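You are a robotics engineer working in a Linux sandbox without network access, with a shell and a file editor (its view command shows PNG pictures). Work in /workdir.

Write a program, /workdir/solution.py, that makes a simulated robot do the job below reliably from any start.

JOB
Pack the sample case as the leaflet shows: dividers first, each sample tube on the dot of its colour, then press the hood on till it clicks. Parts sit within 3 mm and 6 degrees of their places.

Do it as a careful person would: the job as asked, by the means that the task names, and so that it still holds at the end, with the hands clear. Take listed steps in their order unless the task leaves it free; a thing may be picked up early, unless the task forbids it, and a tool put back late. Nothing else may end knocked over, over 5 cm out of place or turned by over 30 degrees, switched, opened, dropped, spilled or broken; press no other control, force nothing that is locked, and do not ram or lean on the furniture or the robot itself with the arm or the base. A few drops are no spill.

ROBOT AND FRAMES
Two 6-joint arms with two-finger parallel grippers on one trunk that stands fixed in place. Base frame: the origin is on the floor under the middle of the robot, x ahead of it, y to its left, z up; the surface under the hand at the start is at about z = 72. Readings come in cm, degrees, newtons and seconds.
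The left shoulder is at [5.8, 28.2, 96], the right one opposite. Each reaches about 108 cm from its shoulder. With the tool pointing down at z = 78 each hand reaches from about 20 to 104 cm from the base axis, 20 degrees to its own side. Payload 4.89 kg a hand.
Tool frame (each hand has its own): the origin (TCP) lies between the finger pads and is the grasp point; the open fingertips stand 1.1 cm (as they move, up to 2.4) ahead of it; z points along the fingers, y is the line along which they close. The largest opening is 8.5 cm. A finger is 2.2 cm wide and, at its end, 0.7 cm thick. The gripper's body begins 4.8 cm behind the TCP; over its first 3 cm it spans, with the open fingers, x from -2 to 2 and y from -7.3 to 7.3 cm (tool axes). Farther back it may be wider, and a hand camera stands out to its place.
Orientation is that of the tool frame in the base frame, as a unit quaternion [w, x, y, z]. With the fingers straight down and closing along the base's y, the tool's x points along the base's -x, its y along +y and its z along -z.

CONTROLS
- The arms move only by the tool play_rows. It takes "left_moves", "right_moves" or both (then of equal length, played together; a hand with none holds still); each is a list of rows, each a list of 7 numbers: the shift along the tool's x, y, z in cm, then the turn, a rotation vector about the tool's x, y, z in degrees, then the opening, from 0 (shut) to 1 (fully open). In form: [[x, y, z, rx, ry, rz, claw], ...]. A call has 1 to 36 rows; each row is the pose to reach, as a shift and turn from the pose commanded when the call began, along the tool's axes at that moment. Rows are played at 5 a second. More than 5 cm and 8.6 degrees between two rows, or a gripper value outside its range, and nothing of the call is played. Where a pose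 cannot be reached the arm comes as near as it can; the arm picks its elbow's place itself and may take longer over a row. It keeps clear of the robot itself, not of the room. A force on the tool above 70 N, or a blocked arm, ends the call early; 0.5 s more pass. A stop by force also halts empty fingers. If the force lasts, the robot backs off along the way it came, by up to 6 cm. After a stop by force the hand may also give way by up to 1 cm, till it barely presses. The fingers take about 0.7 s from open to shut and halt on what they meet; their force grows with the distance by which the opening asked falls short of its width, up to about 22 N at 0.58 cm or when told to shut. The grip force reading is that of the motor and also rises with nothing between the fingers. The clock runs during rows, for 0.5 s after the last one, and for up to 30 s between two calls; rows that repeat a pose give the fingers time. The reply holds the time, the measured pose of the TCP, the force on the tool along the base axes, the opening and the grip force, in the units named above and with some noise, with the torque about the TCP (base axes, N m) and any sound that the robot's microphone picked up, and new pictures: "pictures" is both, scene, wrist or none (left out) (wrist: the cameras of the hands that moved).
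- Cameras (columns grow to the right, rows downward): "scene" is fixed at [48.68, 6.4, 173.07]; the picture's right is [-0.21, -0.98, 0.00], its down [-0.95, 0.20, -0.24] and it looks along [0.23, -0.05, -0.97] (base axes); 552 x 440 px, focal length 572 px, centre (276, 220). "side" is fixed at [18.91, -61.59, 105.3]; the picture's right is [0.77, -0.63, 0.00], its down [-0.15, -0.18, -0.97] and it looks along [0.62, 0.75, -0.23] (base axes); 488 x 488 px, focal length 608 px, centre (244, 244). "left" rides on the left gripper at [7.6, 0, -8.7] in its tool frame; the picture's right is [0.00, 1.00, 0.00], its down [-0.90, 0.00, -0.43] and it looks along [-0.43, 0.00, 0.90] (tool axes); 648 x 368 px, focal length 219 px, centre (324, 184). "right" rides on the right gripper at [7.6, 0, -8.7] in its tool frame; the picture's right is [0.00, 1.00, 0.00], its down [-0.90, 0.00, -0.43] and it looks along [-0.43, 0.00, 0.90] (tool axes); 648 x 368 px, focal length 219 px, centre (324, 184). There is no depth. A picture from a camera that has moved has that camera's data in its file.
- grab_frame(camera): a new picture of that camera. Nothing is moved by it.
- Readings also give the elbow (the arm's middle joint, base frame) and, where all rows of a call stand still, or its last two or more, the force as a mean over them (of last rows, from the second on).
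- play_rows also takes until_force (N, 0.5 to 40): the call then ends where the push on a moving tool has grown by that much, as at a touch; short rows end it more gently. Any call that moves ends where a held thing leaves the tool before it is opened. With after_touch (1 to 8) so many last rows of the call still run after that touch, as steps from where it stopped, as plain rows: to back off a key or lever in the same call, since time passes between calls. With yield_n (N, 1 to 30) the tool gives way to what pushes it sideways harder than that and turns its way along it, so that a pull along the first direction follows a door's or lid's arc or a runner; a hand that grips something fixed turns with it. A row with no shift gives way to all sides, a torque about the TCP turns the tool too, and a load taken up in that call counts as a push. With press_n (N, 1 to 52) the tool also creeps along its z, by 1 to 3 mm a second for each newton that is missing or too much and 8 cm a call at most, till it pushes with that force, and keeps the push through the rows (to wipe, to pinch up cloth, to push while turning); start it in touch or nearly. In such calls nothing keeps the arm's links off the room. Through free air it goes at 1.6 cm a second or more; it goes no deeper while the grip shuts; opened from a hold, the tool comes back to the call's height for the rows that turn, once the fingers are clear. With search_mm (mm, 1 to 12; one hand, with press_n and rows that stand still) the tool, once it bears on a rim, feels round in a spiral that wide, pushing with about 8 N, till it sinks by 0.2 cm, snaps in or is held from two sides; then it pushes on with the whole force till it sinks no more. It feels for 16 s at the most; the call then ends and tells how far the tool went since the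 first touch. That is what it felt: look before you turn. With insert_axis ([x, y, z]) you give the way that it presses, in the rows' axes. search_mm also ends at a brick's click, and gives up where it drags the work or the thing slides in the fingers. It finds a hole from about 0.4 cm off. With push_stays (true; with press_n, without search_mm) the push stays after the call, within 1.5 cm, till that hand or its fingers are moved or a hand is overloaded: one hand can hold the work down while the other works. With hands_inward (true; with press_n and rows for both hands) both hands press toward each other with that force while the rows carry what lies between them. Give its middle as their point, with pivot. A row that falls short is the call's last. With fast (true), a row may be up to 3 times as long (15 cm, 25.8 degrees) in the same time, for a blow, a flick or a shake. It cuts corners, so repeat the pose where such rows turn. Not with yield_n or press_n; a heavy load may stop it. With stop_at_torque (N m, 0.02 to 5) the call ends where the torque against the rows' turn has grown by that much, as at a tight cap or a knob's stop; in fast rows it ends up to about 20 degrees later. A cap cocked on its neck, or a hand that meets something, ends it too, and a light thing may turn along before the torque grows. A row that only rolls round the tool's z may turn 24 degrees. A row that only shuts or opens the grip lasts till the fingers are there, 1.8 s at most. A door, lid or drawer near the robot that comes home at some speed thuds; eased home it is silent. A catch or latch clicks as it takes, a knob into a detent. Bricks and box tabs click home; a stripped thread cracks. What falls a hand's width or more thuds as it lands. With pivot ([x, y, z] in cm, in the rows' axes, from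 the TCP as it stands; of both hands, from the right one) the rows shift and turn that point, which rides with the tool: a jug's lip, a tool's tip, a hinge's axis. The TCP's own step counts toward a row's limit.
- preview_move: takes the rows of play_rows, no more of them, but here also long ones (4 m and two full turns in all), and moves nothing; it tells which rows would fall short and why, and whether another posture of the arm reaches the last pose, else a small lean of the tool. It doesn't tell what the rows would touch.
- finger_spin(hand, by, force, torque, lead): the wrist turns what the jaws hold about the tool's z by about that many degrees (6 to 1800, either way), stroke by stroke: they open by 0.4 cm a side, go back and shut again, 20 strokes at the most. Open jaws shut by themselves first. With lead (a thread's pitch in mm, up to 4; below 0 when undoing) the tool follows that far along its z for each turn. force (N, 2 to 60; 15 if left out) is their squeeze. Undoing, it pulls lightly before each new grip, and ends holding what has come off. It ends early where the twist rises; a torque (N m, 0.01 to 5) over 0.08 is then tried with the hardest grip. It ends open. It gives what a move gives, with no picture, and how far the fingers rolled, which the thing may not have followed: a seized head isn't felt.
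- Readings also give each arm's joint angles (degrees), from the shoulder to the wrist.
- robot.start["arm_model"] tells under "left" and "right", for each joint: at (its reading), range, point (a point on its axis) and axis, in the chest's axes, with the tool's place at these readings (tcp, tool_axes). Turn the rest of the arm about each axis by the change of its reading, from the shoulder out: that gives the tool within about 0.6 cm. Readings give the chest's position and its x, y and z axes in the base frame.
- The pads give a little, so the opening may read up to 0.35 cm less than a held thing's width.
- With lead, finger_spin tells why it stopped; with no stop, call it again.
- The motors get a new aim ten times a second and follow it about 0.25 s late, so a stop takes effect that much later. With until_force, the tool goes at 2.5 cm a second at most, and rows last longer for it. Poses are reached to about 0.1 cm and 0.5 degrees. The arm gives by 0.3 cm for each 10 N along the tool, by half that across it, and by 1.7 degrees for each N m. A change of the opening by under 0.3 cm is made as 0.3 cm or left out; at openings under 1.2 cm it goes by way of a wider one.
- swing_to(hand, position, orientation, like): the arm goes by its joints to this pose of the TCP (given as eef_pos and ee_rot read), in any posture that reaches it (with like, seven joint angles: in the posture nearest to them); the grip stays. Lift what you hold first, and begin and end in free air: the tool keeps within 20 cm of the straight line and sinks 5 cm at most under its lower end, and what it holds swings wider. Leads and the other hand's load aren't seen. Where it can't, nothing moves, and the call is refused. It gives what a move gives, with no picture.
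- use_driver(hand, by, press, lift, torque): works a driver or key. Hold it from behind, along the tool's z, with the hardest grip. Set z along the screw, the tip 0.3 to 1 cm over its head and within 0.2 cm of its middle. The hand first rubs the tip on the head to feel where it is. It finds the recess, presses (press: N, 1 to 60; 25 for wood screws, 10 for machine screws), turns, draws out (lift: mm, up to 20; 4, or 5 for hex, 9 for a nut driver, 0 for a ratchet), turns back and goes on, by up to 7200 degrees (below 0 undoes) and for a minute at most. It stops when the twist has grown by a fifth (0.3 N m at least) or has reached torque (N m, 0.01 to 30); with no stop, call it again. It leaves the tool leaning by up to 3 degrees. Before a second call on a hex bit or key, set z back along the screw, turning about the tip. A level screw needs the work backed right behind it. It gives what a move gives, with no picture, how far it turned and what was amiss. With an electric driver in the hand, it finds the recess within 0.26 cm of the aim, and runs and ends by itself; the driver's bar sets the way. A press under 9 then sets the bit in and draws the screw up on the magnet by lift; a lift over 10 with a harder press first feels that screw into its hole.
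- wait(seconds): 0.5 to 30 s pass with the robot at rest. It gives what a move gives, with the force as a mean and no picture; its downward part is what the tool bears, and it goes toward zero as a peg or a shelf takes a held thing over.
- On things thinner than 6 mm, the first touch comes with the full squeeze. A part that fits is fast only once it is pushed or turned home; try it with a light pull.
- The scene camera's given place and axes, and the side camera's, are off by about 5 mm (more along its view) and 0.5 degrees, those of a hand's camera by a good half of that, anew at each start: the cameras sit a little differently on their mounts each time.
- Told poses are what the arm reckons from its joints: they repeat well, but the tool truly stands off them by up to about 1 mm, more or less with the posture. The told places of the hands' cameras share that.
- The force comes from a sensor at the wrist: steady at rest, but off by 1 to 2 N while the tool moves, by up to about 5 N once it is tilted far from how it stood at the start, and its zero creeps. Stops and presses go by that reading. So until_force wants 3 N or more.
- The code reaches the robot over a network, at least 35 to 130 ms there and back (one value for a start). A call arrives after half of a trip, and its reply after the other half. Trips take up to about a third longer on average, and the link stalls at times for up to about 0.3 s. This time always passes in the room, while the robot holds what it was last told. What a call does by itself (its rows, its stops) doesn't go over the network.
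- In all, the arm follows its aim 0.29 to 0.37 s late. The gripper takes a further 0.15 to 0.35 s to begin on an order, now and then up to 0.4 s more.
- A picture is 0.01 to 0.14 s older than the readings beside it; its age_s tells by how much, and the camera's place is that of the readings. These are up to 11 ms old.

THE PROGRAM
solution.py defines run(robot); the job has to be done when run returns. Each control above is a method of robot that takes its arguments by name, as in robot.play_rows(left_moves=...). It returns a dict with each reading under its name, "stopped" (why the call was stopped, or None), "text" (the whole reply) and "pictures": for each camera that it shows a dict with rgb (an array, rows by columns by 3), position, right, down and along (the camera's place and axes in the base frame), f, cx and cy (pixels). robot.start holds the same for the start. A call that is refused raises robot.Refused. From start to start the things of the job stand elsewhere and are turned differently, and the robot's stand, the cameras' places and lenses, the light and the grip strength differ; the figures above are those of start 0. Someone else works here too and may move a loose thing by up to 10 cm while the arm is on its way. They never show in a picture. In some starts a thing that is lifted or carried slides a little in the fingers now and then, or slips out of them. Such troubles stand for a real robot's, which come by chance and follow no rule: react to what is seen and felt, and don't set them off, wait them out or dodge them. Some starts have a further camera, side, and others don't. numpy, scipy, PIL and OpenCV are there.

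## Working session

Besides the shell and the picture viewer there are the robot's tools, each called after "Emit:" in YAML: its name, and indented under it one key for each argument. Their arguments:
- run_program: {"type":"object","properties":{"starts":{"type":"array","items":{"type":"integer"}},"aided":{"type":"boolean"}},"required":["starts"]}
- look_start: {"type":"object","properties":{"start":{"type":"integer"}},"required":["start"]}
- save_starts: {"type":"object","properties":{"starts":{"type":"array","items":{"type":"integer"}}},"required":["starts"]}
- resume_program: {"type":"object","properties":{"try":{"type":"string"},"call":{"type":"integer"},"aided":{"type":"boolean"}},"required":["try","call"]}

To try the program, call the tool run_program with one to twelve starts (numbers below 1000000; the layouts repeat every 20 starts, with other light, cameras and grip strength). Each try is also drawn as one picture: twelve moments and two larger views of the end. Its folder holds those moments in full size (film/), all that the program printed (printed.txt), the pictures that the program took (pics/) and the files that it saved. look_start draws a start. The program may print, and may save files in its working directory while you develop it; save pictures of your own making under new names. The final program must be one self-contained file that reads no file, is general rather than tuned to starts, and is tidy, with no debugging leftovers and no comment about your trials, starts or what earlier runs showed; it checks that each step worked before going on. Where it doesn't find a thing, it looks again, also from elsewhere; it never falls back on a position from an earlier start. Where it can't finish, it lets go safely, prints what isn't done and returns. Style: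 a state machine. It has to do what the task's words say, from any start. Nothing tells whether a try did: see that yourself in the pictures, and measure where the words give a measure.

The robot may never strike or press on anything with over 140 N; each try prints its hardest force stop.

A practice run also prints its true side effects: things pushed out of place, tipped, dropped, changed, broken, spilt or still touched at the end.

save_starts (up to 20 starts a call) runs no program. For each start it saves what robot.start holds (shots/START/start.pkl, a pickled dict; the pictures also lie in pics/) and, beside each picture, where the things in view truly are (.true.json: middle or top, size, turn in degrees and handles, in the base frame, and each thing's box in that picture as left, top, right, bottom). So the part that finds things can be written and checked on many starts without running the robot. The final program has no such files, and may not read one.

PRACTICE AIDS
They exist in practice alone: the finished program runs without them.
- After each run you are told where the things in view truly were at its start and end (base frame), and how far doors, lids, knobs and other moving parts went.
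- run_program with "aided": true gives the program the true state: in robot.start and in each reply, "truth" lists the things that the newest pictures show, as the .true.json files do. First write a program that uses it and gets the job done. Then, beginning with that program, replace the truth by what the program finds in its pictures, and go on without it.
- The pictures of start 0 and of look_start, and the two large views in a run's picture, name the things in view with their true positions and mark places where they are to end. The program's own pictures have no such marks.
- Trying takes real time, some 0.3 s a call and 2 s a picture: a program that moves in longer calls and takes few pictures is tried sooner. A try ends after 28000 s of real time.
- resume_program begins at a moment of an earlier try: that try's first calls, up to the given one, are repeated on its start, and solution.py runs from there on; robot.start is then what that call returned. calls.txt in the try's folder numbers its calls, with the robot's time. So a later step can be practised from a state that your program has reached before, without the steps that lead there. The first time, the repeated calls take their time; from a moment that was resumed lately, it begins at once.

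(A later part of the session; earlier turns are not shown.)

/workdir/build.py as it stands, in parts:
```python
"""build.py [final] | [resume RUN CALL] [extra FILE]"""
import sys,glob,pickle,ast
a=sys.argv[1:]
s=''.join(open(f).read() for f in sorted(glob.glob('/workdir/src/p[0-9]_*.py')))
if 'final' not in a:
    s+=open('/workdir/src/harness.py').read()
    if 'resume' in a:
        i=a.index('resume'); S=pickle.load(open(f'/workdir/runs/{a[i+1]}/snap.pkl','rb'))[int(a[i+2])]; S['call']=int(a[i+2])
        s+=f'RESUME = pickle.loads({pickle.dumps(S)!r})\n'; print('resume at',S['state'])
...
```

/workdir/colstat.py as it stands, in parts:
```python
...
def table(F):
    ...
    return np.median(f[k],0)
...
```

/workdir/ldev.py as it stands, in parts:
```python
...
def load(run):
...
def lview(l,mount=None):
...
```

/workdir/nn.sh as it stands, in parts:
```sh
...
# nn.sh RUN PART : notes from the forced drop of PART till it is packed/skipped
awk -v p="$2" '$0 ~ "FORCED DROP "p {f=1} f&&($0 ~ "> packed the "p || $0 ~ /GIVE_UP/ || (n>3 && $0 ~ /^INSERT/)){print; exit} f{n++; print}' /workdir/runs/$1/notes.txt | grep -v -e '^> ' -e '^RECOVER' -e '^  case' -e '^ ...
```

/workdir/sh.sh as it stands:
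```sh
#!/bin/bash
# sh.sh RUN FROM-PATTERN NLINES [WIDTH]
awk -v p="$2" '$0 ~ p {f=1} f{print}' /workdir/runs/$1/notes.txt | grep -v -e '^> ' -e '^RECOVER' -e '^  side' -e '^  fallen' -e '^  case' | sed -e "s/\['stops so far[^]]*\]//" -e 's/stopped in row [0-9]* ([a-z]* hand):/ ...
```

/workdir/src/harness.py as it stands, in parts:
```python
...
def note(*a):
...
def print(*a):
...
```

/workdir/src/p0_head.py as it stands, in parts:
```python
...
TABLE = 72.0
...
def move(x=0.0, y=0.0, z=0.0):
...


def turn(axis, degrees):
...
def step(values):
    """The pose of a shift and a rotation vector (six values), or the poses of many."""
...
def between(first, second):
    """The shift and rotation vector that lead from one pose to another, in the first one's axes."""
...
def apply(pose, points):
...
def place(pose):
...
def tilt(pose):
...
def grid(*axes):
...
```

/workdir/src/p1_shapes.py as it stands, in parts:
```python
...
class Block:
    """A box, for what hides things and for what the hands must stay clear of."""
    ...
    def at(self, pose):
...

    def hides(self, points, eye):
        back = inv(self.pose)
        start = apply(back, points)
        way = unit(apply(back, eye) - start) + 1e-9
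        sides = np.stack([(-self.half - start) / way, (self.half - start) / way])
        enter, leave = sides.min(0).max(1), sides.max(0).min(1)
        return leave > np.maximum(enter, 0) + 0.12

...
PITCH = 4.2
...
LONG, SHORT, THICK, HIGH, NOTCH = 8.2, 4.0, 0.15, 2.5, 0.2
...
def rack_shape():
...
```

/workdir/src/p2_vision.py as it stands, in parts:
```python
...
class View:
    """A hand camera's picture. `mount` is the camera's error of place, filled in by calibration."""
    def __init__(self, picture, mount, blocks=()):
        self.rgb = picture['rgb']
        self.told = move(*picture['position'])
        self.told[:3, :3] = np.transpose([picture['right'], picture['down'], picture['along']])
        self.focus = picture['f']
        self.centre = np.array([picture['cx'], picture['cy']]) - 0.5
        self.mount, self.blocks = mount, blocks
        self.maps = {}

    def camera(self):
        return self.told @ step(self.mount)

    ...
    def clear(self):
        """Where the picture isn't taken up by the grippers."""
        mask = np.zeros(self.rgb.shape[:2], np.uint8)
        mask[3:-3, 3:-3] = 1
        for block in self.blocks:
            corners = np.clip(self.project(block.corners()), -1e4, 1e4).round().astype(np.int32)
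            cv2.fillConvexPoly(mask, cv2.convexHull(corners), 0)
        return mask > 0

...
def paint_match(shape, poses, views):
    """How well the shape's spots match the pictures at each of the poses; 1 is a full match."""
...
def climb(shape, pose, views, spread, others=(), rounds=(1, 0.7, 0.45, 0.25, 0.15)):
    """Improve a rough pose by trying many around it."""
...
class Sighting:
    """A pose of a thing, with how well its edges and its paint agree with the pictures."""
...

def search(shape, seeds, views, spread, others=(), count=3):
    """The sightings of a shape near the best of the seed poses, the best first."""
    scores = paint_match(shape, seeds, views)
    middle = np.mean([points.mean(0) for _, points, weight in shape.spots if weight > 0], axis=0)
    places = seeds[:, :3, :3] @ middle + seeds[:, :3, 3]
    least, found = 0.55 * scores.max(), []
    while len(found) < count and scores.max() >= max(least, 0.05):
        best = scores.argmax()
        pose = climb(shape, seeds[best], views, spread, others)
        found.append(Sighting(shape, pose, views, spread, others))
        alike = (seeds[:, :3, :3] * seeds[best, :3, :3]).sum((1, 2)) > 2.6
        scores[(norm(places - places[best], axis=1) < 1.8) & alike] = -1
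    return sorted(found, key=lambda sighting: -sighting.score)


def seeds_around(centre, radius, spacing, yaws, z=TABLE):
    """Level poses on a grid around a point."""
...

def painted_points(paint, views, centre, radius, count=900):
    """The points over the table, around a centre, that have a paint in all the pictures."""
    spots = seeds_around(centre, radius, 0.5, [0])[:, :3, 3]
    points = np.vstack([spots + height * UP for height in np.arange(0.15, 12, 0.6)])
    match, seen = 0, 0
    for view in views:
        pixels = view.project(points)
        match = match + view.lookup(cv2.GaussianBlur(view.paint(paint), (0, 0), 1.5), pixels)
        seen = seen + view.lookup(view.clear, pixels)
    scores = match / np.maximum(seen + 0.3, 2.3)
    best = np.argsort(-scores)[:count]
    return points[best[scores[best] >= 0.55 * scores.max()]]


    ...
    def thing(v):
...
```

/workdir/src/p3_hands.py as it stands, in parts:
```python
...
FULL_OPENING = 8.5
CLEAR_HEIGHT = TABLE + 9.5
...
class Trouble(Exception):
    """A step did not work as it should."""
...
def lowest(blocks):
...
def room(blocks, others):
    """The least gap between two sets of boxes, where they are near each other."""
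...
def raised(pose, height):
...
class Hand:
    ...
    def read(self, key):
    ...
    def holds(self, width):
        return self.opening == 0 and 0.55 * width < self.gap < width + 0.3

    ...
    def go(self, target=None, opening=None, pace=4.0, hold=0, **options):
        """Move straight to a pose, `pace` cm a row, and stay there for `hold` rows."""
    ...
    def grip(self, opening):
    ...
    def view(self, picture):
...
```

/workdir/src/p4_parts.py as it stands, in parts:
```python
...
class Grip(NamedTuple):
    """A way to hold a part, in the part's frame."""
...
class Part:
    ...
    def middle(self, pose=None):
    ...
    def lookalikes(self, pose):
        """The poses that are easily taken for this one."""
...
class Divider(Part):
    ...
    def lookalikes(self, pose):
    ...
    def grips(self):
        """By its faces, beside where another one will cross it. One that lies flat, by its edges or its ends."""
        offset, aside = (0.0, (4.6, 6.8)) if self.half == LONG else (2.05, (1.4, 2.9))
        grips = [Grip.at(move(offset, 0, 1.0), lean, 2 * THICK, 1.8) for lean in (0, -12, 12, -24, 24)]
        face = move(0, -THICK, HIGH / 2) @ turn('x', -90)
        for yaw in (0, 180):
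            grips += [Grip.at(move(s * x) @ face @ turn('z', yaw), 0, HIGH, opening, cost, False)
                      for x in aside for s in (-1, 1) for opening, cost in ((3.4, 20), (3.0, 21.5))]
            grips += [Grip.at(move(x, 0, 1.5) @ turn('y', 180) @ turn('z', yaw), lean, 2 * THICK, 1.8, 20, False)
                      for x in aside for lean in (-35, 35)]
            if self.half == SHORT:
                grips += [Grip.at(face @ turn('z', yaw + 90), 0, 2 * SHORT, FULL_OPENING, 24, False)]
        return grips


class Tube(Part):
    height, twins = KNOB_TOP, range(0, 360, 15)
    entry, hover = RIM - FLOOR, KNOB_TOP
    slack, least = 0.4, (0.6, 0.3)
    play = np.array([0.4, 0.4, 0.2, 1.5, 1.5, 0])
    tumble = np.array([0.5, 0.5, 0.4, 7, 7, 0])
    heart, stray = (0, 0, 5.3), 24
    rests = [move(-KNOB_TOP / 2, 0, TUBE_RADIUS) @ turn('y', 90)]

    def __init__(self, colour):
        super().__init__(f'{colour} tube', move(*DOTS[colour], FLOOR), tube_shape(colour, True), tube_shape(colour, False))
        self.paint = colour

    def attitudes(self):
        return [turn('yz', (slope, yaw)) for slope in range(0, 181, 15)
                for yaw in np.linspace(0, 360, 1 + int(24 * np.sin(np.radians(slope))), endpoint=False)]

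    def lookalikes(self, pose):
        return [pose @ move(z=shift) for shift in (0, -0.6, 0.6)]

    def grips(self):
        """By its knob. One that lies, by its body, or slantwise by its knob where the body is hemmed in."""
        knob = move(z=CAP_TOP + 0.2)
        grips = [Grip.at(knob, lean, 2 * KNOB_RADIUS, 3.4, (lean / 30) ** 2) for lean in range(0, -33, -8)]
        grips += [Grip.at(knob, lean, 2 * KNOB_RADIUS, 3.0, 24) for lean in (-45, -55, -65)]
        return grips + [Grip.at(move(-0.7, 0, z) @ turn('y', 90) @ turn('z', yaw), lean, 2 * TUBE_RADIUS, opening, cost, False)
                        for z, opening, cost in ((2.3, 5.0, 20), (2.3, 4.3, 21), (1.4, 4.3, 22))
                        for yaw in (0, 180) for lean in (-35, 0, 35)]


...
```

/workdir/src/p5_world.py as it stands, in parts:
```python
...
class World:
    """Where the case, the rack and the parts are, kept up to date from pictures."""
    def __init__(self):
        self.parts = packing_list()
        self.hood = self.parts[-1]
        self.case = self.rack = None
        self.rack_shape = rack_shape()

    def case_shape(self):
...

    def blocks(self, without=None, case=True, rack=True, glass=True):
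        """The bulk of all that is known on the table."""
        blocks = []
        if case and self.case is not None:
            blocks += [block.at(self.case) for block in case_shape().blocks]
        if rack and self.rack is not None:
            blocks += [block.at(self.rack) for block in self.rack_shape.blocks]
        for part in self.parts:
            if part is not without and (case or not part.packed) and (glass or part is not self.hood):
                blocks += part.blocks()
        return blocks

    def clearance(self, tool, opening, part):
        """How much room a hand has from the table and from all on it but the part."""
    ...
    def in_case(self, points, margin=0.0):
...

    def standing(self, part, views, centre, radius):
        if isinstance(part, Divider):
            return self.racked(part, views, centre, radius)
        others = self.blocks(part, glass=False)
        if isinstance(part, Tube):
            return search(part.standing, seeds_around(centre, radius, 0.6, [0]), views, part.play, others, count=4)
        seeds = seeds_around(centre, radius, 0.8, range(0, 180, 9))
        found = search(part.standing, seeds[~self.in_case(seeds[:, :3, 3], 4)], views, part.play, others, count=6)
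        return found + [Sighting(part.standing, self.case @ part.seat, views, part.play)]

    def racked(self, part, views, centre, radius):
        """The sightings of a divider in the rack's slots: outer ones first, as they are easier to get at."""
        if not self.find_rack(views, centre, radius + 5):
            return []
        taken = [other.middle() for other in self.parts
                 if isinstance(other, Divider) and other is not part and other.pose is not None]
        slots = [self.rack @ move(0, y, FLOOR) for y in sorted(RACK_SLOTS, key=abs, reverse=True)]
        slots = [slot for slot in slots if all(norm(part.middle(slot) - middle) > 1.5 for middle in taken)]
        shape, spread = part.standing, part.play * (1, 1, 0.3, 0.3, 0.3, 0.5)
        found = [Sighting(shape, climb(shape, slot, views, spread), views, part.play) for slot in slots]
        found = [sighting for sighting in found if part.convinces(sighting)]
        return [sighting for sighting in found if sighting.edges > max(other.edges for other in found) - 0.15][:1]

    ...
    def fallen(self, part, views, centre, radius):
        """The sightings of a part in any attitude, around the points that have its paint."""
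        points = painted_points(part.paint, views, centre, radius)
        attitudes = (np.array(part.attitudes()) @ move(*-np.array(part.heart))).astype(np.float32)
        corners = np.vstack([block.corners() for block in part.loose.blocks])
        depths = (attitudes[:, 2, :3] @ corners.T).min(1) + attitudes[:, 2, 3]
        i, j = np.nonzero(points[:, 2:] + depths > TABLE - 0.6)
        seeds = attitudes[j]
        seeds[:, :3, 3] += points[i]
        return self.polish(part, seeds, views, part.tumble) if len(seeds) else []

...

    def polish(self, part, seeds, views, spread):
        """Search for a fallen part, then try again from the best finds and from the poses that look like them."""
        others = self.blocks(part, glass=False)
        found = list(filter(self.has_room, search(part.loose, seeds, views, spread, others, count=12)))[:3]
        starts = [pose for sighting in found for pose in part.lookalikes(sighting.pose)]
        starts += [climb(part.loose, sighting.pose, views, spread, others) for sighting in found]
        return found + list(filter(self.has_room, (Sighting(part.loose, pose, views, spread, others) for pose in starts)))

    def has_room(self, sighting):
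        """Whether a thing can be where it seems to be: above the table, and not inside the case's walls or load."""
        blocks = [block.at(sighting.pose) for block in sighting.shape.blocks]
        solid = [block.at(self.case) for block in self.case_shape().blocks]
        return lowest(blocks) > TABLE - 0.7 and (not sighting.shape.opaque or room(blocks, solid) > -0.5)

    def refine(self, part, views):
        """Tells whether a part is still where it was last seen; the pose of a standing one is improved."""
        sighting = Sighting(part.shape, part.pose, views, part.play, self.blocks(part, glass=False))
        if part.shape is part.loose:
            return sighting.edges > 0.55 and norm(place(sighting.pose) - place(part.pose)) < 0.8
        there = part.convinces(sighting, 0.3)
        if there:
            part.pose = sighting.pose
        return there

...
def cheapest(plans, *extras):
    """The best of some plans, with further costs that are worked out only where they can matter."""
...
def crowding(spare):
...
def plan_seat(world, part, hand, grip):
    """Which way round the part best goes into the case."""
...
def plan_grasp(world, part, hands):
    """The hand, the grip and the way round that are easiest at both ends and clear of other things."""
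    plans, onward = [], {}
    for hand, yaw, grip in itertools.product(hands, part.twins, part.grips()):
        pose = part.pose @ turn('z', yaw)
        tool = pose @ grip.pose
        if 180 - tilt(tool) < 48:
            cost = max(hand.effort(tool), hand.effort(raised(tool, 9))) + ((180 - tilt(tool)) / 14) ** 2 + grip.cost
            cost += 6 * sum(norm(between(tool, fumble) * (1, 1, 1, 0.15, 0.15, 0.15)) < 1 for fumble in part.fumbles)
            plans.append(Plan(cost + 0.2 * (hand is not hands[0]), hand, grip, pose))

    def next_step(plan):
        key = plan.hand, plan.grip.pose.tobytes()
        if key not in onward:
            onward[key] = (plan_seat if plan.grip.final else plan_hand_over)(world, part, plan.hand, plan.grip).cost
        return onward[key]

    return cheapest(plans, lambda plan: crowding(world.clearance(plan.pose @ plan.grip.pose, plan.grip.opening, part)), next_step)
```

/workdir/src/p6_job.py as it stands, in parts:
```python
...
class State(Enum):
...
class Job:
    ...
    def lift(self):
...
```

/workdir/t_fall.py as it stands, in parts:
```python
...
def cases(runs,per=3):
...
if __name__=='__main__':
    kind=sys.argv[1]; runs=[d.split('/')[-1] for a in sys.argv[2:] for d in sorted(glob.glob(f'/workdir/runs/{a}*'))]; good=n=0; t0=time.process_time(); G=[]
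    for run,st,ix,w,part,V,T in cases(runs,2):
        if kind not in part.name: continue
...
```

```bash
cd /workdir && python - <<'E'
def sub(f,a,b,n=1):
    p=f'src/{f}'; s=open(p).read(); assert s.count(a)==n,(f,a,s.count(a)); open(p,'w').write(s.replace(a,b))
sub('p1_shapes.py','''    def hides(self, points, eye):
''','''    def core(self):
        """Some points well inside."""
        return apply(self.pose, grid(*[(-0.7, 0, 0.7)] * 3) * np.maximum(self.half - 0.3, 0))

    def contains(self, points):
        return (abs(apply(inv(self.pose), points)) < self.half + 0.07).all(1)

    def hides(self, points, eye):
''')
sub('p2_vision.py','''def painted_points(paint, views, centre, radius, count=900):
    """The points over the table, around a centre, that have a paint in all the pictures."""
''','''def painted_points(paint, views, centre, radius, others, count=900):
    """The points over the table, around a centre, that have a paint in all the pictures and belong to no other thing."""
''')
sub('p2_vision.py','''    best = np.argsort(-scores)[:count]
''','''    best = np.argsort(-scores)[:3 * count]
    for block in others:
        best = best[~block.contains(points[best])]
    best = best[:count]
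''')
sub('p2_vision.py',"return points[best[scores[best] >= 0.55 * scores.max()]]","return points[best[scores[best] >= 0.55 * scores[best[0]]]]")
W='p5_world.py'
sub(W,"points = painted_points(part.paint, views, centre, radius)","points = painted_points(part.paint, views, centre, radius, self.blocks(part, glass=False))")
s=open('src/'+W).read()
i=s.index("    def polish(self"); j=s.index("    def refine(self")
s=s[:i]+'''    def polish(self, part, seeds, views, spread):
        """Search for a fallen part, then try again from the best finds and from the poses that look like them."""
        others = self.blocks(part, glass=False)
        found = search(part.loose, seeds, views, spread, others, count=12)
        found = [sighting for sighting in found if self.has_room(part, sighting.pose)][:3]
        starts = [pose for sighting in found for pose in part.lookalikes(sighting.pose)]
        starts += [climb(part.loose, sighting.pose, views, spread, others) for sighting in found]
        again = [Sighting(part.loose, pose, views, spread, others) for pose in starts]
        return found + [sighting for sighting in again if self.has_room(part, sighting.pose)]

    def has_room(self, part, pose):
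        """Whether a part can be at a pose: above the table, and not inside the case's walls or another part."""
        blocks = [block.at(pose) for block in part.loose.blocks]
        walls = [block.at(self.case) for block in case_shape().blocks]
        core = np.vstack([block.core() for block in blocks])
        taken = [block.contains(core) for other in self.parts[:-1] if other is not part for block in other.blocks()]
        free = room(blocks, walls) > -0.5 and np.any(taken, axis=0).mean() < 0.4
        return lowest(blocks) > TABLE - 0.7 and (free or part is self.hood)

'''+s[j:]
open('src/'+W,'w').write(s)
E
sed -i 's/for run,st,ix,w,part,V,T in cases(runs,2)/for run,st,ix,w,part,V,T in cases(runs,int(os.environ.get("PER",2)))/; 1a import os' t_fall.py
(PER=4 python t_fall.py divider 021_start132 021_start136 021_start138 > tmp/f1.txt 2>&1 &) ; python t_fall.py divider 014_start106 017 018 > tmp/f2.txt 2>&1; sleep 20; cat tmp/f1.txt tmp/f2.txt
```

```text
132 third short divider seek [53, 54, 55] [-0.07 14.91 -2.3 ] tilt 90/1 0.76+0.34 
132 third short divider locate [81, 82, 83] [ 0.03 -0.71 -0.44] tilt 8/1 0.80+0.79 
132 third short divider locate [84, 85] [ 0.18  0.42 -0.24] tilt 85/94 0.87+0.75 
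132 third short divider locate [86, 87, 88] [ 0.13  3.78 -1.1 ] tilt 19/162 0.84+0.60 
136 first short divider seek [31, 32, 33] [ 0.06  0.06 -0.06] tilt 31/24 0.72+0.86 
136 first short divider locate [34, 35, 36] [ 4.84 -0.11 -2.27] tilt 90/24 0.86+0.28 
136 first short divider locate [41, 42, 43] [ 5.09  1.11 -2.47] tilt 90/13 0.88+0.29 
138 long divider seek [26, 27, 28] [ 0.28 -2.26 -1.71] tilt 90/0 0.81+0.24 
138 long divider seek [29, 30, 31] [-0.26 -0.05  0.11] tilt 174/0 0.68+0.38 
138 long divider locate [32, 33, 34] none []
2 of 12 cpu/find 9.3 weakest [(0.93, 0.93), (0.97, 0.9)] 0.9
106 first short divider locate [40, 41] [ 0.07 -0.13 -0.44] tilt 89/90 1.00+0.69 
110 second short divider locate [48, 49] [ 0.52 12.09  1.31] tilt 137/1 1.00+0.61 
111 second short divider seek [49, 50, 51] [ -0.53 -12.07  -2.04] tilt 91/99 0.94+0.84 
112 long divider locate [26, 27] [-2.86 -1.92 -3.22] tilt 90/12 1.00+0.25 
114 long divider seek [23, 24, 25] [ 0.07 -0.12 -0.07] tilt 87/93 0.98+0.64 
114 long divider locate [26, 27, 28] none [([70.3, -3.4, 75.4], 93)]
114 long divider locate [32, 33, 34] none [([70.3, -3.4, 75.4], 93)]
116 third short divider seek [58, 59, 60] [0.05 0.2  0.97] tilt 148/15 0.76+0.61 
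116 third short divider locate [64, 65, 66] [-0.02  0.11  0.03] tilt 22/15 0.71+0.87 
27 of 36 cpu/find 11.7 weakest [(0.73, 0.87), (0.78, 0.99), (0.88, 0.6), (0.88, 0.74), (0.89, 0.59)] 0.56
```

```bash
cd /workdir && python - <<'E'
exec(open('t_fall.py').read().split("if __name__")[0])
for run,st,ix,w,part,V,T in cases(['021_start136','021_start132'],2):
    if ix[0] not in (34,53): continue
    print(run,ix,[t for t in T if 'short' in t['name']][:1])
    print([(p.name[:6],p.pose is not None and p.middle()) for p in w.parts[:4]])
    c=np.r_[part.middle()[:2],TABLE+2]; part.pose=None
    w.racked(part,V,c,13)
    print([(p.name[:6],p.pose is not None and p.middle()) for p in w.parts[:4]])
    _hr=World.has_room; World.has_room=lambda *a:True
    _s=search
    def search(*a,**k):
        o=_s(*a,**k)
        for s in o[:8]: print('   ',part.middle(s.pose),'tilt %.0f'%tilt(s.pose),'%.2f+%.2f'%(s.edges,s.paint),_hr(w,part,s.pose))
        return o
    w.fallen(part,V,c,13); search=_s; World.has_room=_hr
E
```

```text
021_start136 [34, 35, 36] [{'name': 'short divider', 'centre': [49.2, -16.1, 74.4], 'size': [8.0, 0.3, 2.5], 'yaw': -3.0, 'tilt': 24, 'foot_top_z': [73.2, 75.6]}]
[('long d', array([58.98,  7.54, 73.74])), ('first ', array([ 49.25, -16.15,  74.35])), ('second', array([ 48.61, -12.93,  73.8 ])), ('third ', array([ 48.37, -15.91,  73.8 ]))]
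[('long d', array([58.98,  7.54, 73.74])), ('first ', False), ('second', array([ 48.61, -12.92,  73.8 ])), ('third ', array([ 48.36, -15.91,  73.8 ]))]
    [ 49.22 -16.16  74.4 ] tilt 24 0.85+0.83 False
    [ 49.22 -16.16  74.4 ] tilt 24 0.85+0.83 False
    [ 49.2  -16.03  74.01] tilt 27 0.59+0.75 False
    [ 49.27 -15.53  73.21] tilt 89 0.75+0.58 True
    [ 49.34 -15.55  73.2 ] tilt 88 0.73+0.58 True
    [ 49.27 -15.53  73.18] tilt 89 0.73+0.56 True
    [ 48.11 -15.97  74.16] tilt 28 0.52+0.74 False
    [ 48.07 -15.94  74.29] tilt 32 0.49+0.64 True
021_start132 [34, 35] [{'name': 'short divider', 'centre': [62.7, -18.3, 73.8], 'size': [8.0, 0.3, 2.5], 'yaw': 16.0, 'tilt': 1, 'foot_top_z': [72.5, 75.0]}]
[('long d', array([54.21,  0.97, 73.75])), ('first ', array([ 62.8 , -18.33,  73.76])), ('second', array([ 60.97, -12.58,  73.75])), ('third ', array([ 61.76, -15.48,  73.75]))]
[('long d', array([54.21,  0.97, 73.75])), ('first ', False), ('second', array([ 60.97, -12.58,  73.75])), ('third ', array([ 61.75, -15.49,  73.75]))]
    [ 60.92 -12.53  73.77] tilt 0 0.96+0.66 False
    [ 62.78 -18.37  73.79] tilt 3 0.91+0.53 True
    [ 60.9  -12.34  74.45] tilt 29 0.68+0.66 True
    [ 71.33 -13.32  84.11] tilt 69 0.50+0.56 True
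    [ 76.21 -15.13  82.3 ] tilt 79 0.42+0.58 True
    [ 74.21 -13.12  82.76] tilt 14 0.44+0.55 True
    [ 74.08 -11.91  82.78] tilt 32 0.42+0.55 True
    [ 72.91 -12.89  83.41] tilt 19 0.40+0.55 True
021_start132 [53, 54, 55] [{'name': 'short divider', 'centre': [60.8, -12.1, 74.5], 'size': [8.0, 0.3, 2.5], 'yaw': 32.0, 'tilt': 1, 'foot_top_z': [73.2, 75.7]}]
[('long d', array([54.07,  0.95, 73.75])), ('first ', array([49.87,  0.91, 73.75])), ('second', array([54.06,  0.93, 73.76])), ('third ', array([59.85, -7.95, 82.73]))]
[('long d', array([54.07,  0.95, 73.75])), ('first ', array([49.87,  0.91, 73.75])), ('second', array([54.06,  0.93, 73.76])), ('third ', False)]
    [58.11  1.2  73.67] tilt 6 0.76+0.54 False
    [53.86  0.89 74.49] tilt 23 0.75+0.52 False
    [53.77  0.85 74.04] tilt 8 0.72+0.54 False
    [58.1   1.05 73.9 ] tilt 4 0.66+0.58 False
    [54.21  2.03 72.67] tilt 90 0.72+0.45 True
    [57.89  1.66 73.1 ] tilt 91 0.65+0.52 True
    [56.89  1.06 73.67] tilt 85 0.62+0.52 True
    [57.5   0.67 74.21] tilt 88 0.59+0.53 True
```

```bash
cd /workdir && python - <<'E'
exec(open('ldev.py').read())
L,E=load('021_start136')
for i in (29,31,34,37,38,41): print(i,[(t['centre'],t['yaw'],t['tilt']) for t in L[i]['truth'] if 'short' in t['name'] or 'rack' in t['name']])
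L,E=load('021_start138')
for i in (25,26,29,32,35): print(i,L[i]['state'],[(t['centre'],t['yaw'],t['tilt']) for t in L[i]['truth'] if 'long' in t['name'] or 'case' in t['name']])
E
./sh.sh 021_start138 "^INSERT long" 24 140
```

```text
29 [([47.9, -18.9, 73.7], -4.0, 0), ([48.1, -15.9, 73.7], -4.0, 0), ([48.3, -12.9, 73.7], -4.0, 0), ([48.2, -14.4, 72.6], -4.0, 0)]
31 [([49.2, -16.1, 74.4], -3.0, 24), ([48.1, -15.7, 73.7], -4.0, 11), ([48.3, -12.9, 73.7], -4.0, 0), ([48.2, -14.4, 72.6], -4.0, 0)]
34 [([49.2, -16.1, 74.4], -3.0, 24), ([48.1, -15.7, 73.7], -4.0, 11), ([48.3, -12.9, 73.7], -4.0, 0), ([48.2, -14.4, 72.6], -4.0, 0)]
37 [([49.2, -16.1, 74.4], -3.0, 24), ([48.1, -15.7, 73.7], -4.0, 11), ([48.3, -12.9, 73.7], -4.0, 0), ([48.2, -14.4, 72.6], -4.0, 0)]
38 [([49.1, -16.6, 74.4], -4.0, 13), ([48.1, -16.3, 73.7], -4.0, 11), ([48.3, -13.4, 73.7], -4.0, 8), ([48.2, -15.0, 72.6], -4.0, 0)]
41 [([49.1, -16.6, 74.4], -4.0, 13), ([48.1, -16.3, 73.7], -4.0, 11), ([48.3, -13.4, 73.7], -4.0, 8), ([48.2, -15.0, 72.6], -4.0, 0)]
25 insert [([75.6, 0.8, 73.5], 31.0, 0), ([75.7, 0.7, 77.0], 31.0, 0), ([93.5, -3.8, 76.1], 83.0, 0)]
26 seek [([75.6, 0.8, 73.5], 31.0, 0), ([75.6, 0.8, 73.8], 31.0, 0), ([93.5, -3.8, 76.1], 83.0, 0)]
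29 seek [([75.6, 0.8, 73.5], 31.0, 0), ([75.6, 0.8, 73.8], 31.0, 0), ([93.5, -3.8, 76.1], 83.0, 0)]
32 locate [([75.6, 0.8, 73.5], 31.0, 0), ([75.6, 0.8, 73.8], 31.0, 0), ([93.5, -3.8, 76.1], 83.0, 0)]
35 locate [([75.6, 0.8, 73.5], 31.0, 0), ([75.6, 0.8, 73.8], 31.0, 0), ([93.5, -3.8, 76.1], 83.0, 0)]
INSERT long right #34 t=96
  hold [24, 25] 0.92+0.44 0.91+0.44 slid [-0.04 -0.06 -0.09 -0.3   0.02  0.13] err[ 0.01  0.08 -0.04] tilt 0.3/0
   #40 r [75.64  0.88 78.18] F [0.1, -0.6, 0.3] gap 0.0  the held thing left the tool; []
TROUBLE it slipped out of the fingers
SEEK long right #41 t=109
  find long [26, 27, 28] False .99+.78 .41+-.00 .19+.21 .20+.20 .21+.18 .22+.18 .32+.18 
  find long [29, 30, 31] 1.00+.56 .24+-.04 .31+.20 .30+.21 .28+.17 .30+.17 .24+.16 err[-0.01  0.01 -0.01] tilt 0.3/0 LOOSE
LOCATE long right #49 t=158
  plan ('right', 'cost 0.0 slant 0 width 0.3', True)
  find long [32, 33, 34] 1.00+.09 .17+.24 .47+.31 .47+.26 .43+.25 .43+.23 .43+.25 err[-0.01 -0.   -0.02] tilt 0.2/0 LOOSE
CHOOSE long right #52 t=194
LOCATE first short right #52 t=194
  plan ('right', 'cost 0.8 slant 1 width 0.3', True)
  find first short [35, 36] 1.00+.87 .66+.00 1.00+.94 err[-0.03  0.05  0.08] tilt 0.5/0
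PICK first short right #54 t=225
  plan ('right', 'cost 0.8 slant 1 width 0.3', True)
  refine first short [37] 1.00+.99 err[-0.04  0.07  0.11] tilt 0.9/0
CARRY first short right #59 t=235
INSERT first short right #61 t=240
  hold [39, 40] 0.85+0.31 0.87+0.31 slid [ 0.08  0.05 -0.12  0.08 -1.    0.41] err[0.04 0.03 0.02] tilt 0.8/0
   #68 r [73.09 -3.12 75.99] F [0.2, 0.1, 0.4] gap 0.29  force was asked; the commande []
  height 0.03
CHECK first short right #68 t=255
  refine first short [41, 42] .99+.74 err[ 0.02 -0.03  0.03] tilt 0.4/0
```

```bash
cd /workdir && python - <<'E'
def sub(f,a,b,n=1):
    p=f'src/{f}'; s=open(p).read(); assert s.count(a)==n,(f,a,s.count(a)); open(p,'w').write(s.replace(a,b))
V='p2_vision.py'
sub(V,'''        self.rgb = picture['rgb']
''','''        self.picture, self.rgb = picture, picture['rgb']
''')
sub(V,'''    def camera(self):
''','''    def without(self, blocks):
        """The same picture with some things blotted out."""
        return View(self.picture, self.mount, [*self.blocks, *(Block(block.pose, block.half + 0.15) for block in blocks)])

    def camera(self):
''')
sub(V,'''"""Where the picture isn't taken up by the grippers."""''','''"""Where the picture isn't blotted out, as by the grippers."""''')
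sub(V,'''def search(shape, seeds, views, spread, others=(), count=3):
    """The sightings of a shape near the best of the seed poses, the best first."""
    scores = paint_match(shape, seeds, views)
''','''def search(shape, seeds, views, spread, others=(), count=3, sieves=None):
    """The sightings of a shape near the seed poses that best match the views (or the sieves), the best first."""
    scores = paint_match(shape, seeds, sieves or views)
''')
sub(V,'''def painted_points(paint, views, centre, radius, others, count=900):
    """The points over the table, around a centre, that have a paint in all the pictures and belong to no other thing."""
''','''def painted_points(paint, views, centre, radius, count=900):
    """The points over the table, around a centre, that have a paint in all the pictures."""
''')
sub(V,'''    best = np.argsort(-scores)[:3 * count]
    for block in others:
        best = best[~block.contains(points[best])]
    best = best[:count]
''','''    best = np.argsort(-scores)[:count]
''')
sub(V,"return points[best[scores[best] >= 0.55 * scores[best[0]]]]","return points[best[scores[best] >= 0.55 * scores.max()]]")
W='p5_world.py'
sub(W,"points = painted_points(part.paint, views, centre, radius, self.blocks(part, glass=False))","points = painted_points(part.paint, self.sieves(part, views), centre, radius)")
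sub(W,"found = search(part.loose, seeds, views, spread, others, count=12)","found = search(part.loose, seeds, views, spread, others, 12, self.sieves(part, views))")
sub(W,'''    def polish(self''','''    def sieves(self, part, views):
        """The pictures, and the same again without the things that are easily taken for a part."""
        if part.paint != 'white':
            return views
        known = [block for other in self.parts[:-1] if other is not part for block in other.blocks()]
        return views + [view.without(known + self.walls()[:4]) for view in views]

    def polish(self''')
s=open('src/'+W).read()
i=s.index("    def has_room(self"); j=s.index("    def refine(self")
s=s[:i]+'''    def has_room(self, part, pose):
        """Whether a part can be at a pose: above the table, and not where the case's walls or another part are."""
        blocks = [block.at(pose) for block in part.loose.blocks]
        others = [other for other in self.parts[:-1] if other is not part and other.pose is not None]
        core = np.vstack([block.core() for block in blocks])
        taken = [block.contains(core) for other in others if other.packed for block in other.blocks()]
        free = (room(blocks, self.walls()) > -0.5 and np.any(taken, axis=0).mean() < 0.4
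                and all(norm(part.middle(pose) - other.middle()) > 0.6 for other in others))
        return lowest(blocks) > TABLE - 0.7 and (free or part is self.hood)

'''+s[j:]
open('src/'+W,'w').write(s)
sub(W,'''            blocks += [block.at(self.case) for block in case_shape().blocks]
''','''            blocks += self.walls()
''')
sub(W,'''    def blocks(self, without''','''    def walls(self):
        """The case's four walls and its floor."""
        return [block.at(self.case) for block in self.empty_case.blocks]

    def blocks(self, without''')
sub(W,"        self.rack_shape = rack_shape()\n","        self.empty_case, self.rack_shape = case_shape(), rack_shape()\n")
s=open('src/'+W).read()
i=s.index("    def standing(self"); j=s.index("    def racked(self")
s=s[:i]+'''    def standing(self, part, views, centre, radius):
        """The sightings of a part that stands as it should: in its seat, in the rack or on the table."""
        others = self.blocks(part, glass=False)
        found = [Sighting(part.standing, self.case @ part.seat, views, part.play, others)]
        if isinstance(part, Divider):
            return found + self.racked(part, views, centre, radius)
        if isinstance(part, Tube):
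            return found + search(part.standing, seeds_around(centre, radius, 0.6, [0]), views, part.play, others, 4)
        seeds = seeds_around(centre, radius, 0.8, range(0, 180, 9))
        return found + search(part.standing, seeds[~self.in_case(seeds[:, :3, 3], 4)], views, part.play, others, 6)

'''+s[j:]
open('src/'+W,'w').write(s)
E
(PER=4 python t_fall.py divider 021_start132 021_start136 021_start138 > tmp/f1.txt 2>&1 &) ; python t_fall.py divider 014_start106 017 018 > tmp/f2.txt 2>&1; cat tmp/f1.txt tmp/f2.txt
python - <<'E'
import glob,re,collections,numpy as np
G=collections.Counter()
for f in glob.glob('/workdir/runs/0[12]*/log.pkl'):
    import pickle
    try: L,E=pickle.load(open(f,'rb'))
    except Exception: continue
    for l in L:
        if isinstance(l,dict) and l.get('state') in('carry','hand_over') and 'gap' in l: G[round(l['gap'],2)]+=1
print(sorted(G.items()))
E
```

```text
132 third short divider locate [81, 82, 83] [ 0.12 -0.43 -0.28] tilt 8/1 0.84+0.77 
132 third short divider locate [84, 85] [ 0.12  0.17 -0.04] tilt 85/94 0.79+0.76 
132 third short divider locate [86, 87, 88] [ 0.12  3.8  -1.11] tilt 19/162 0.84+0.60 
9 of 12 cpu/find 6.0 weakest [(0.81, 0.8), (0.85, 0.83), (0.88, 0.57), (0.88, 0.8), (0.93, 0.93)] 0.57
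111 second short divider seek [49, 50, 51] [ -0.53 -12.07  -2.04] tilt 91/99 0.94+0.84 
111 second short divider locate [52, 53] [ 0.08 -0.03 -0.11] tilt 95/99 0.93+0.94 
112 long divider seek [23, 24, 25] [0.06 0.88 2.41] tilt 146/12 0.70+0.42 
114 long divider seek [23, 24, 25] [ 0.07 -0.12 -0.06] tilt 88/93 0.98+0.64 
114 third short divider seek [65, 66, 67] [-2.49  3.16  0.87] tilt 93/123 0.94+0.65 
116 third short divider seek [58, 59, 60] [-0.   -0.01  0.68] tilt 32/15 0.76+0.60 
116 third short divider locate [61, 62, 63] [-0.03  0.09  0.12] tilt 21/15 0.73+0.87 
29 of 36 cpu/find 14.6 weakest [(0.69, 0.87), (0.73, 0.87), (0.78, 0.99), (0.84, 0.61), (0.89, 0.59)] 0.59
[(0.27, 18), (0.28, 52), (0.29, 75), (0.3, 8), (1.18, 2), (1.19, 2), (1.2, 22), (1.21, 3), (1.22, 2), (1.58, 12), (1.59, 40), (1.6, 124), (1.61, 84), (1.77, 2), (1.79, 2), (1.8, 4), (1.81, 5), (1.84, 4), (2.47, 2), (2.48, 2), (2.49, 2), (3.35, 4), (3.38, 4), (3.4, 2), (3.41, 6), (3.43, 8), (3.48, 6), (3.53, 2), (3.56, 10), (3.59, 6), (7.0, 1), (7.99, 2), (8.0, 4)]
```

```bash
cd /workdir && python - <<'E'
def sub(f,a,b,n=1):
    p=f'src/{f}'; s=open(p).read(); assert s.count(a)==n,(f,a,s.count(a)); open(p,'w').write(s.replace(a,b))
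sub('p3_hands.py',"0.55 * width < self.gap < width + 0.3","0.55 * width < self.gap < min(1.5 * width, width + 0.3)")
P='p4_parts.py'
s=open('src/'+P).read()
i=s.index('''        """By its faces, beside where another'''); j=s.index("class Tube(Part)")
s=s[:i]+'''        """By its faces, beside where another one will cross it. One that has fallen, also by its edges or its ends."""
        offsets, aside = ((0, 6.2), (4.6, 6.8)) if self.half == LONG else ((2.05,), (1.4, 2.9))
        grips = [Grip.at(move(x, 0, 1.0), lean, 2 * THICK, 1.8, 4.0 * (x > PITCH))
                 for x in offsets for lean in (0, -12, 12, -24, 24)]
        grips += [Grip.at(move(x, 0, z), 0, 2 * THICK, opening, 5.0)
                  for x in offsets for z, opening in ((1.6, 2.4), (2.0, 1.4))]
        face = move(0, -THICK, HIGH / 2) @ turn('x', -90)
        for yaw in (0, 180):
            grips += [Grip.at(move(s * x) @ face @ turn('z', yaw), lean, HIGH, opening, cost, False)
                      for x in aside for s in (-1, 1) for lean in (0, -25, 25) for opening, cost in ((3.4, 20), (3.0, 21.5))]
            grips += [Grip.at(move(x, 0, z) @ turn('y', 180) @ turn('z', yaw), lean, 2 * THICK, 1.8, cost, False)
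                      for x in aside for lean in (-35, 35) for z, cost in ((1.5, 20), (0.7, 24))]
            if self.half == SHORT:
                grips += [Grip.at(face @ turn('z', yaw + 90), 0, 2 * SHORT, FULL_OPENING, 24, False)]
        return grips


'''+s[j:]
open('src/'+P,'w').write(s)
W='p5_world.py'
sub(W,'''    return cheapest(plans, lambda plan: crowding(world.clearance(plan.pose @ plan.grip.pose, plan.grip.opening, part)), next_step)
''','''    def coming(plan):
        return crowding(world.clearance(plan.pose @ plan.grip.pose, plan.grip.opening, part))

    def closing(plan):
        return min(40 * max(-world.clearance(plan.pose @ plan.grip.pose, plan.grip.width, part) - 0.05, 0), 12)

    return cheapest(plans, coming, closing, next_step)
''')
E
cat > tmp/drop.py <<'E'
PATIENCE = 6
DROP = DROPLIST
def EXTRA(j):
    rng = np.random.default_rng(int(abs(j.rig.reply['right_eef_pos'][0]) * 100) + SEED); todo = list(DROP)
    carry0, give0, choose0 = j.carry, j.set_down, j.choose
    def carry():
        if j.part.name not in todo: return carry0()
        todo.remove(j.part.name); hand = j.hand; u = rng.uniform(0, 1); j.setbacks = 0
        if u < 0.35 and j.part.middle()[2] < TABLE + 8: hand.go(raised(hand.aim, 2 + 18 * u), pace=1.5); nxt = raised(hand.aim, 3)
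        else:
            j.lift(); seat = plan_seat(j.world, j.part, hand, j.grip).pose
            a = hand.aim; way = between(a, raised(seat @ j.grip.pose, CLEAR_HEIGHT - seat[2, 3])); f = (max(u - 0.35, 0) / 0.65) ** 1.5
            hand.go(a @ step(way * f), pace=3); nxt = hand.aim @ step(way * min(1 - f, 6 / norm(way[:3]), 20 / (norm(way[3:]) + 1e-6)))
        note('FORCED DROP', j.part.name, 'u %.2f' % u, place(hand.aim))
        try: hand.go(nxt, opening=min(j.grip.width + 0.5, 8.5), pace=1.5)
        finally: hand.grip(0)
        raise Trouble('forced drop')
    def set_down():
        out = give0()
        if j.part is None or not isinstance(j.part, Tube): return out
        print('SKIP', j.part.name); j.world.parts.remove(j.part); j.setbacks = 0
        while j.part.name in todo: todo.remove(j.part.name)
        j.part = None
        return State.CHOOSE
    def choose():
        if not todo and j.part is not None and j.part.packed: print('ALL DROPS RECOVERED'); return State.STOPPED
        return choose0()
    j.carry, j.set_down, j.choose = carry, set_down, choose
E
cat > mkdrop.sh <<'E'
#!/bin/bash
# mkdrop.sh div|tube|hood SEED [build args]
case $1 in
 div) L="['long divider','first short divider','second short divider','third short divider']";;
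 tube) L="[c+' tube' for c in 'black red yellow blue purple orange green white'.split()]+['hood']";;
esac
sed -e "s/DROPLIST/$L/" -e "s/SEED/$2/" tmp/drop.py > tmp/drop_x.py; shift; shift
python build.py extra tmp/drop_x.py "$@"
E
chmod +x mkdrop.sh
cat > dsum.py <<'E'
"""dsum.py RUNPREFIX: one line per drop/slip: where it lay (truth), grips tried, troubles"""
import sys,glob,re,pickle
for d in sorted(x for a in sys.argv[1:] for x in glob.glob(f'/workdir/runs/{a}*')):
    try: N=open(d+'/notes.txt').read().split('\n')
    except Exception: continue
    cur=None; st=''
    for l in N+['END']:
        m=re.match(r'([A-Z_]+) (.*?) (left|right) #(\d+)',l)
        if m: st,part,call=m[1],m[2],m[4]
        if l.startswith('TROUBLE'):
            t=l[8:].replace('it ','').replace('the ','')[:26]
            if cur is None and ('drop' in t or 'slipped' in t or 'not in fingers' in t): cur=[d[-3:],part.replace(' divider','').replace(' tube',''),'#'+call]
            if cur is not None and 'drop' not in t: cur.append('!'+t)
        if cur is None: continue
        if l.startswith('  find') and st=='SEEK' and 'err' in l:
            e=[float(x) for x in l.split('err[')[1].split(']')[0].split()]; cur.append('(%s%s)'%(l.split('tilt ')[1].split()[0],' OFF %.1f'%max(map(abs,e)) if max(map(abs,e))>.35 else ''))
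        if l.startswith('  plan') and st=='PICK':
            m=re.search(r'cost (\S+) slant (\S+) width (\S+)\'',l); cur.append('w%s/s%s/c%.0f'%(m[3],m[2],float(m[1])) if m else 'noplan')
        if l.startswith('> packed') or l.startswith('GIVE_UP') or l=='END': print(' '.join(cur),'OK' if 'packed' in l else 'FAIL'); cur=None
E
python dsum.py 021; python t_all.py | head -4; ./mkdrop.sh div 1
```

```text
130 red #143 !slipped out of fingers (90.2/90) w3.6/s0/c21 !is no longer there (91.2/90) w3.6/s1/c22 OK
132 first short #53 !slipped out of fingers (1.2/1) w0.3/s0/c0 OK
132 third short #111 !slipped out of fingers (179.3/0 OFF 4.3) w0.3/s35/c28 !can not be made out in fin !can not be made out in fin !does not go in !its seat is out of reach !its seat is out of reach w0.3/s7/c1 !case is not where was !case is not where was !case is not in sight w2.5/s0/c21 !is no longer there FAIL
133 purple #232 !slipped out of fingers (90.0/90) w3.6/s0/c22 OK
136 first short #53 !slipped out of fingers (23.8/24) w0.3/s24/c4 !fingers missed it (12.7/13) w0.3/s12/c1 !fingers missed it (78.2/11 OFF 1.2) w0.3/s33/c29 !is no longer there (77.3/11 OFF 1.2) w0.3/s33/c30 !fingers missed it (8.2/9) w0.3/s16/c2 !fingers missed it (9.2/11) w0.3/s16/c2 !fingers missed it (11.6/11) w0.3/s18/c4 !fingers missed it (14.7/15) w0.3/s14/c4 !fingers missed it (9.6/11) w0.3/s27/c4 !fingers missed it FAIL
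138 long #34 !slipped out of fingers (0.3/0) OK
138 hood #331 !slipped out of fingers (0.2/0) w1.2/s30/c7 OK
0 r1/0 r0/0 r0/0 r0/0 l0/0 l0/0 l0/0 l0/0 l0/0 l0/0 l0/0 l0/0 l3/10 low 93.8
1 r0/0 r1/0 r1/0 r1/0 l0/0 l0/0 l0/0 l1/8 l0/0 l0/0 l0/0 l0/0 l2/0 low 93.8
2 r1/0 r0/0 r0/0 r0/0 l0/0 l0/0 l0/0 l0/0 l0/0 l0/0 l0/0 l0/0 r2/0 low 93.8
3 skip list index out of range
1868 lines
```

```bash
cd /workdir && cat > tmp/stop1.py <<'E'
PATIENCE = 6
def EXTRA(j):
    j.choose = lambda: State.STOPPED
E
python build.py resume 021_start136 55 extra tmp/stop1.py
```

```text
resume at seek
1844 lines
```

Emit:
resume_program:
  try: "021_start136"
  call: 55
  aided: true

```text
start 136: the program ran to its end; ended at 239 s after 36 calls; force stops 0; side effects: none; picture: runs/022_start136/film.png
truly, at the start (base frame, cm): sample case middle [58.9, 7.5, 73.5], turned 86.0 degrees; long divider middle [48.5, -9.9, 73.7], turned -4.0 degrees; short divider middle [47.9, -18.9, 73.7], turned -4.0 degrees; short divider middle [48.1, -15.9, 73.7], turned -4.0 degrees; short divider middle [48.3, -12.9, 73.7], turned -4.0 degrees; sample tube middle [63.8, 22.9, 75.3], turned 53.0 degrees; sample tube middle [56.6, 25.5, 75.3], turned 24.0 degrees; sample tube middle [74.6, 20.8, 75.3], turned 96.0 degrees; sample tube middle [45.3, 13.0, 75.3], turned 40.0 degrees; sample tube middle [75.6, 27.0, 75.3], turned 72.0 degrees; sample tube middle [78.0, 34.4, 75.3], turned 92.0 degrees; sample tube middle [43.0, 21.2, 75.3], turned -158.0 degrees; sample tube middle [41.9, 36.1, 75.3], turned -44.0 degrees; case hood middle [74.0, 3.9, 76.1], turned -81.0 degrees; thumb nut middle [57.0, 35.7, 72.8], turned 0.0 degrees; divider rack middle [48.2, -14.4, 72.6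], turned -4.0 degrees
truly, at the end (base frame, cm): sample case middle [58.8, 7.6, 73.5], turned 86.0 degrees; long divider middle [58.8, 7.6, 73.7], turned 86.0 degrees; short divider middle [58.6, 3.4, 73.7], turned -4.0 degrees; short divider middle [48.1, -15.7, 73.7], turned -4.0 degrees; short divider middle [48.3, -12.9, 73.7], turned -4.0 degrees; sample tube middle [63.8, 22.9, 75.3], turned 53.0 degrees; sample tube middle [56.6, 25.5, 75.3], turned 24.0 degrees; sample tube middle [74.6, 20.8, 75.3], turned 96.0 degrees; sample tube middle [45.3, 13.0, 75.3], turned 40.0 degrees; sample tube middle [75.6, 27.0, 75.3], turned 72.0 degrees; sample tube middle [78.0, 34.4, 75.3], turned 92.0 degrees; sample tube middle [43.0, 21.2, 75.3], turned -158.0 degrees; sample tube middle [41.9, 36.1, 75.3], turned -44.0 degrees; case hood middle [74.0, 3.9, 76.1], turned -81.0 degrees; small spring middle [65.4, 35.3, 73.0], turned 0.0 degrees; loose plunger middle [69.6, 35.2, 73.5], turned -90.0 degrees
calls 91 pics 12 cpu 37 t 239
```

```bash
cd /workdir && python dsum.py 022; grep -E "plan|hold" runs/022_start136/notes.txt | cut -c1-140; ./mkdrop.sh div 1
```

```text
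  plan ('right', 'cost 8.3 slant 24 width 0.3', True) cpu 0.2
  plan ('right', 'cost 8.1 slant 24 width 0.3', True) cpu 0.2
  hold [8, 9] 0.75+0.29 0.64+0.39 slid [-0.06 -0.01 -0.16 -0.02 -0.31 -0.13] err[-0.01  0.24 -0.04] tilt 0.4/12
1868 lines
```

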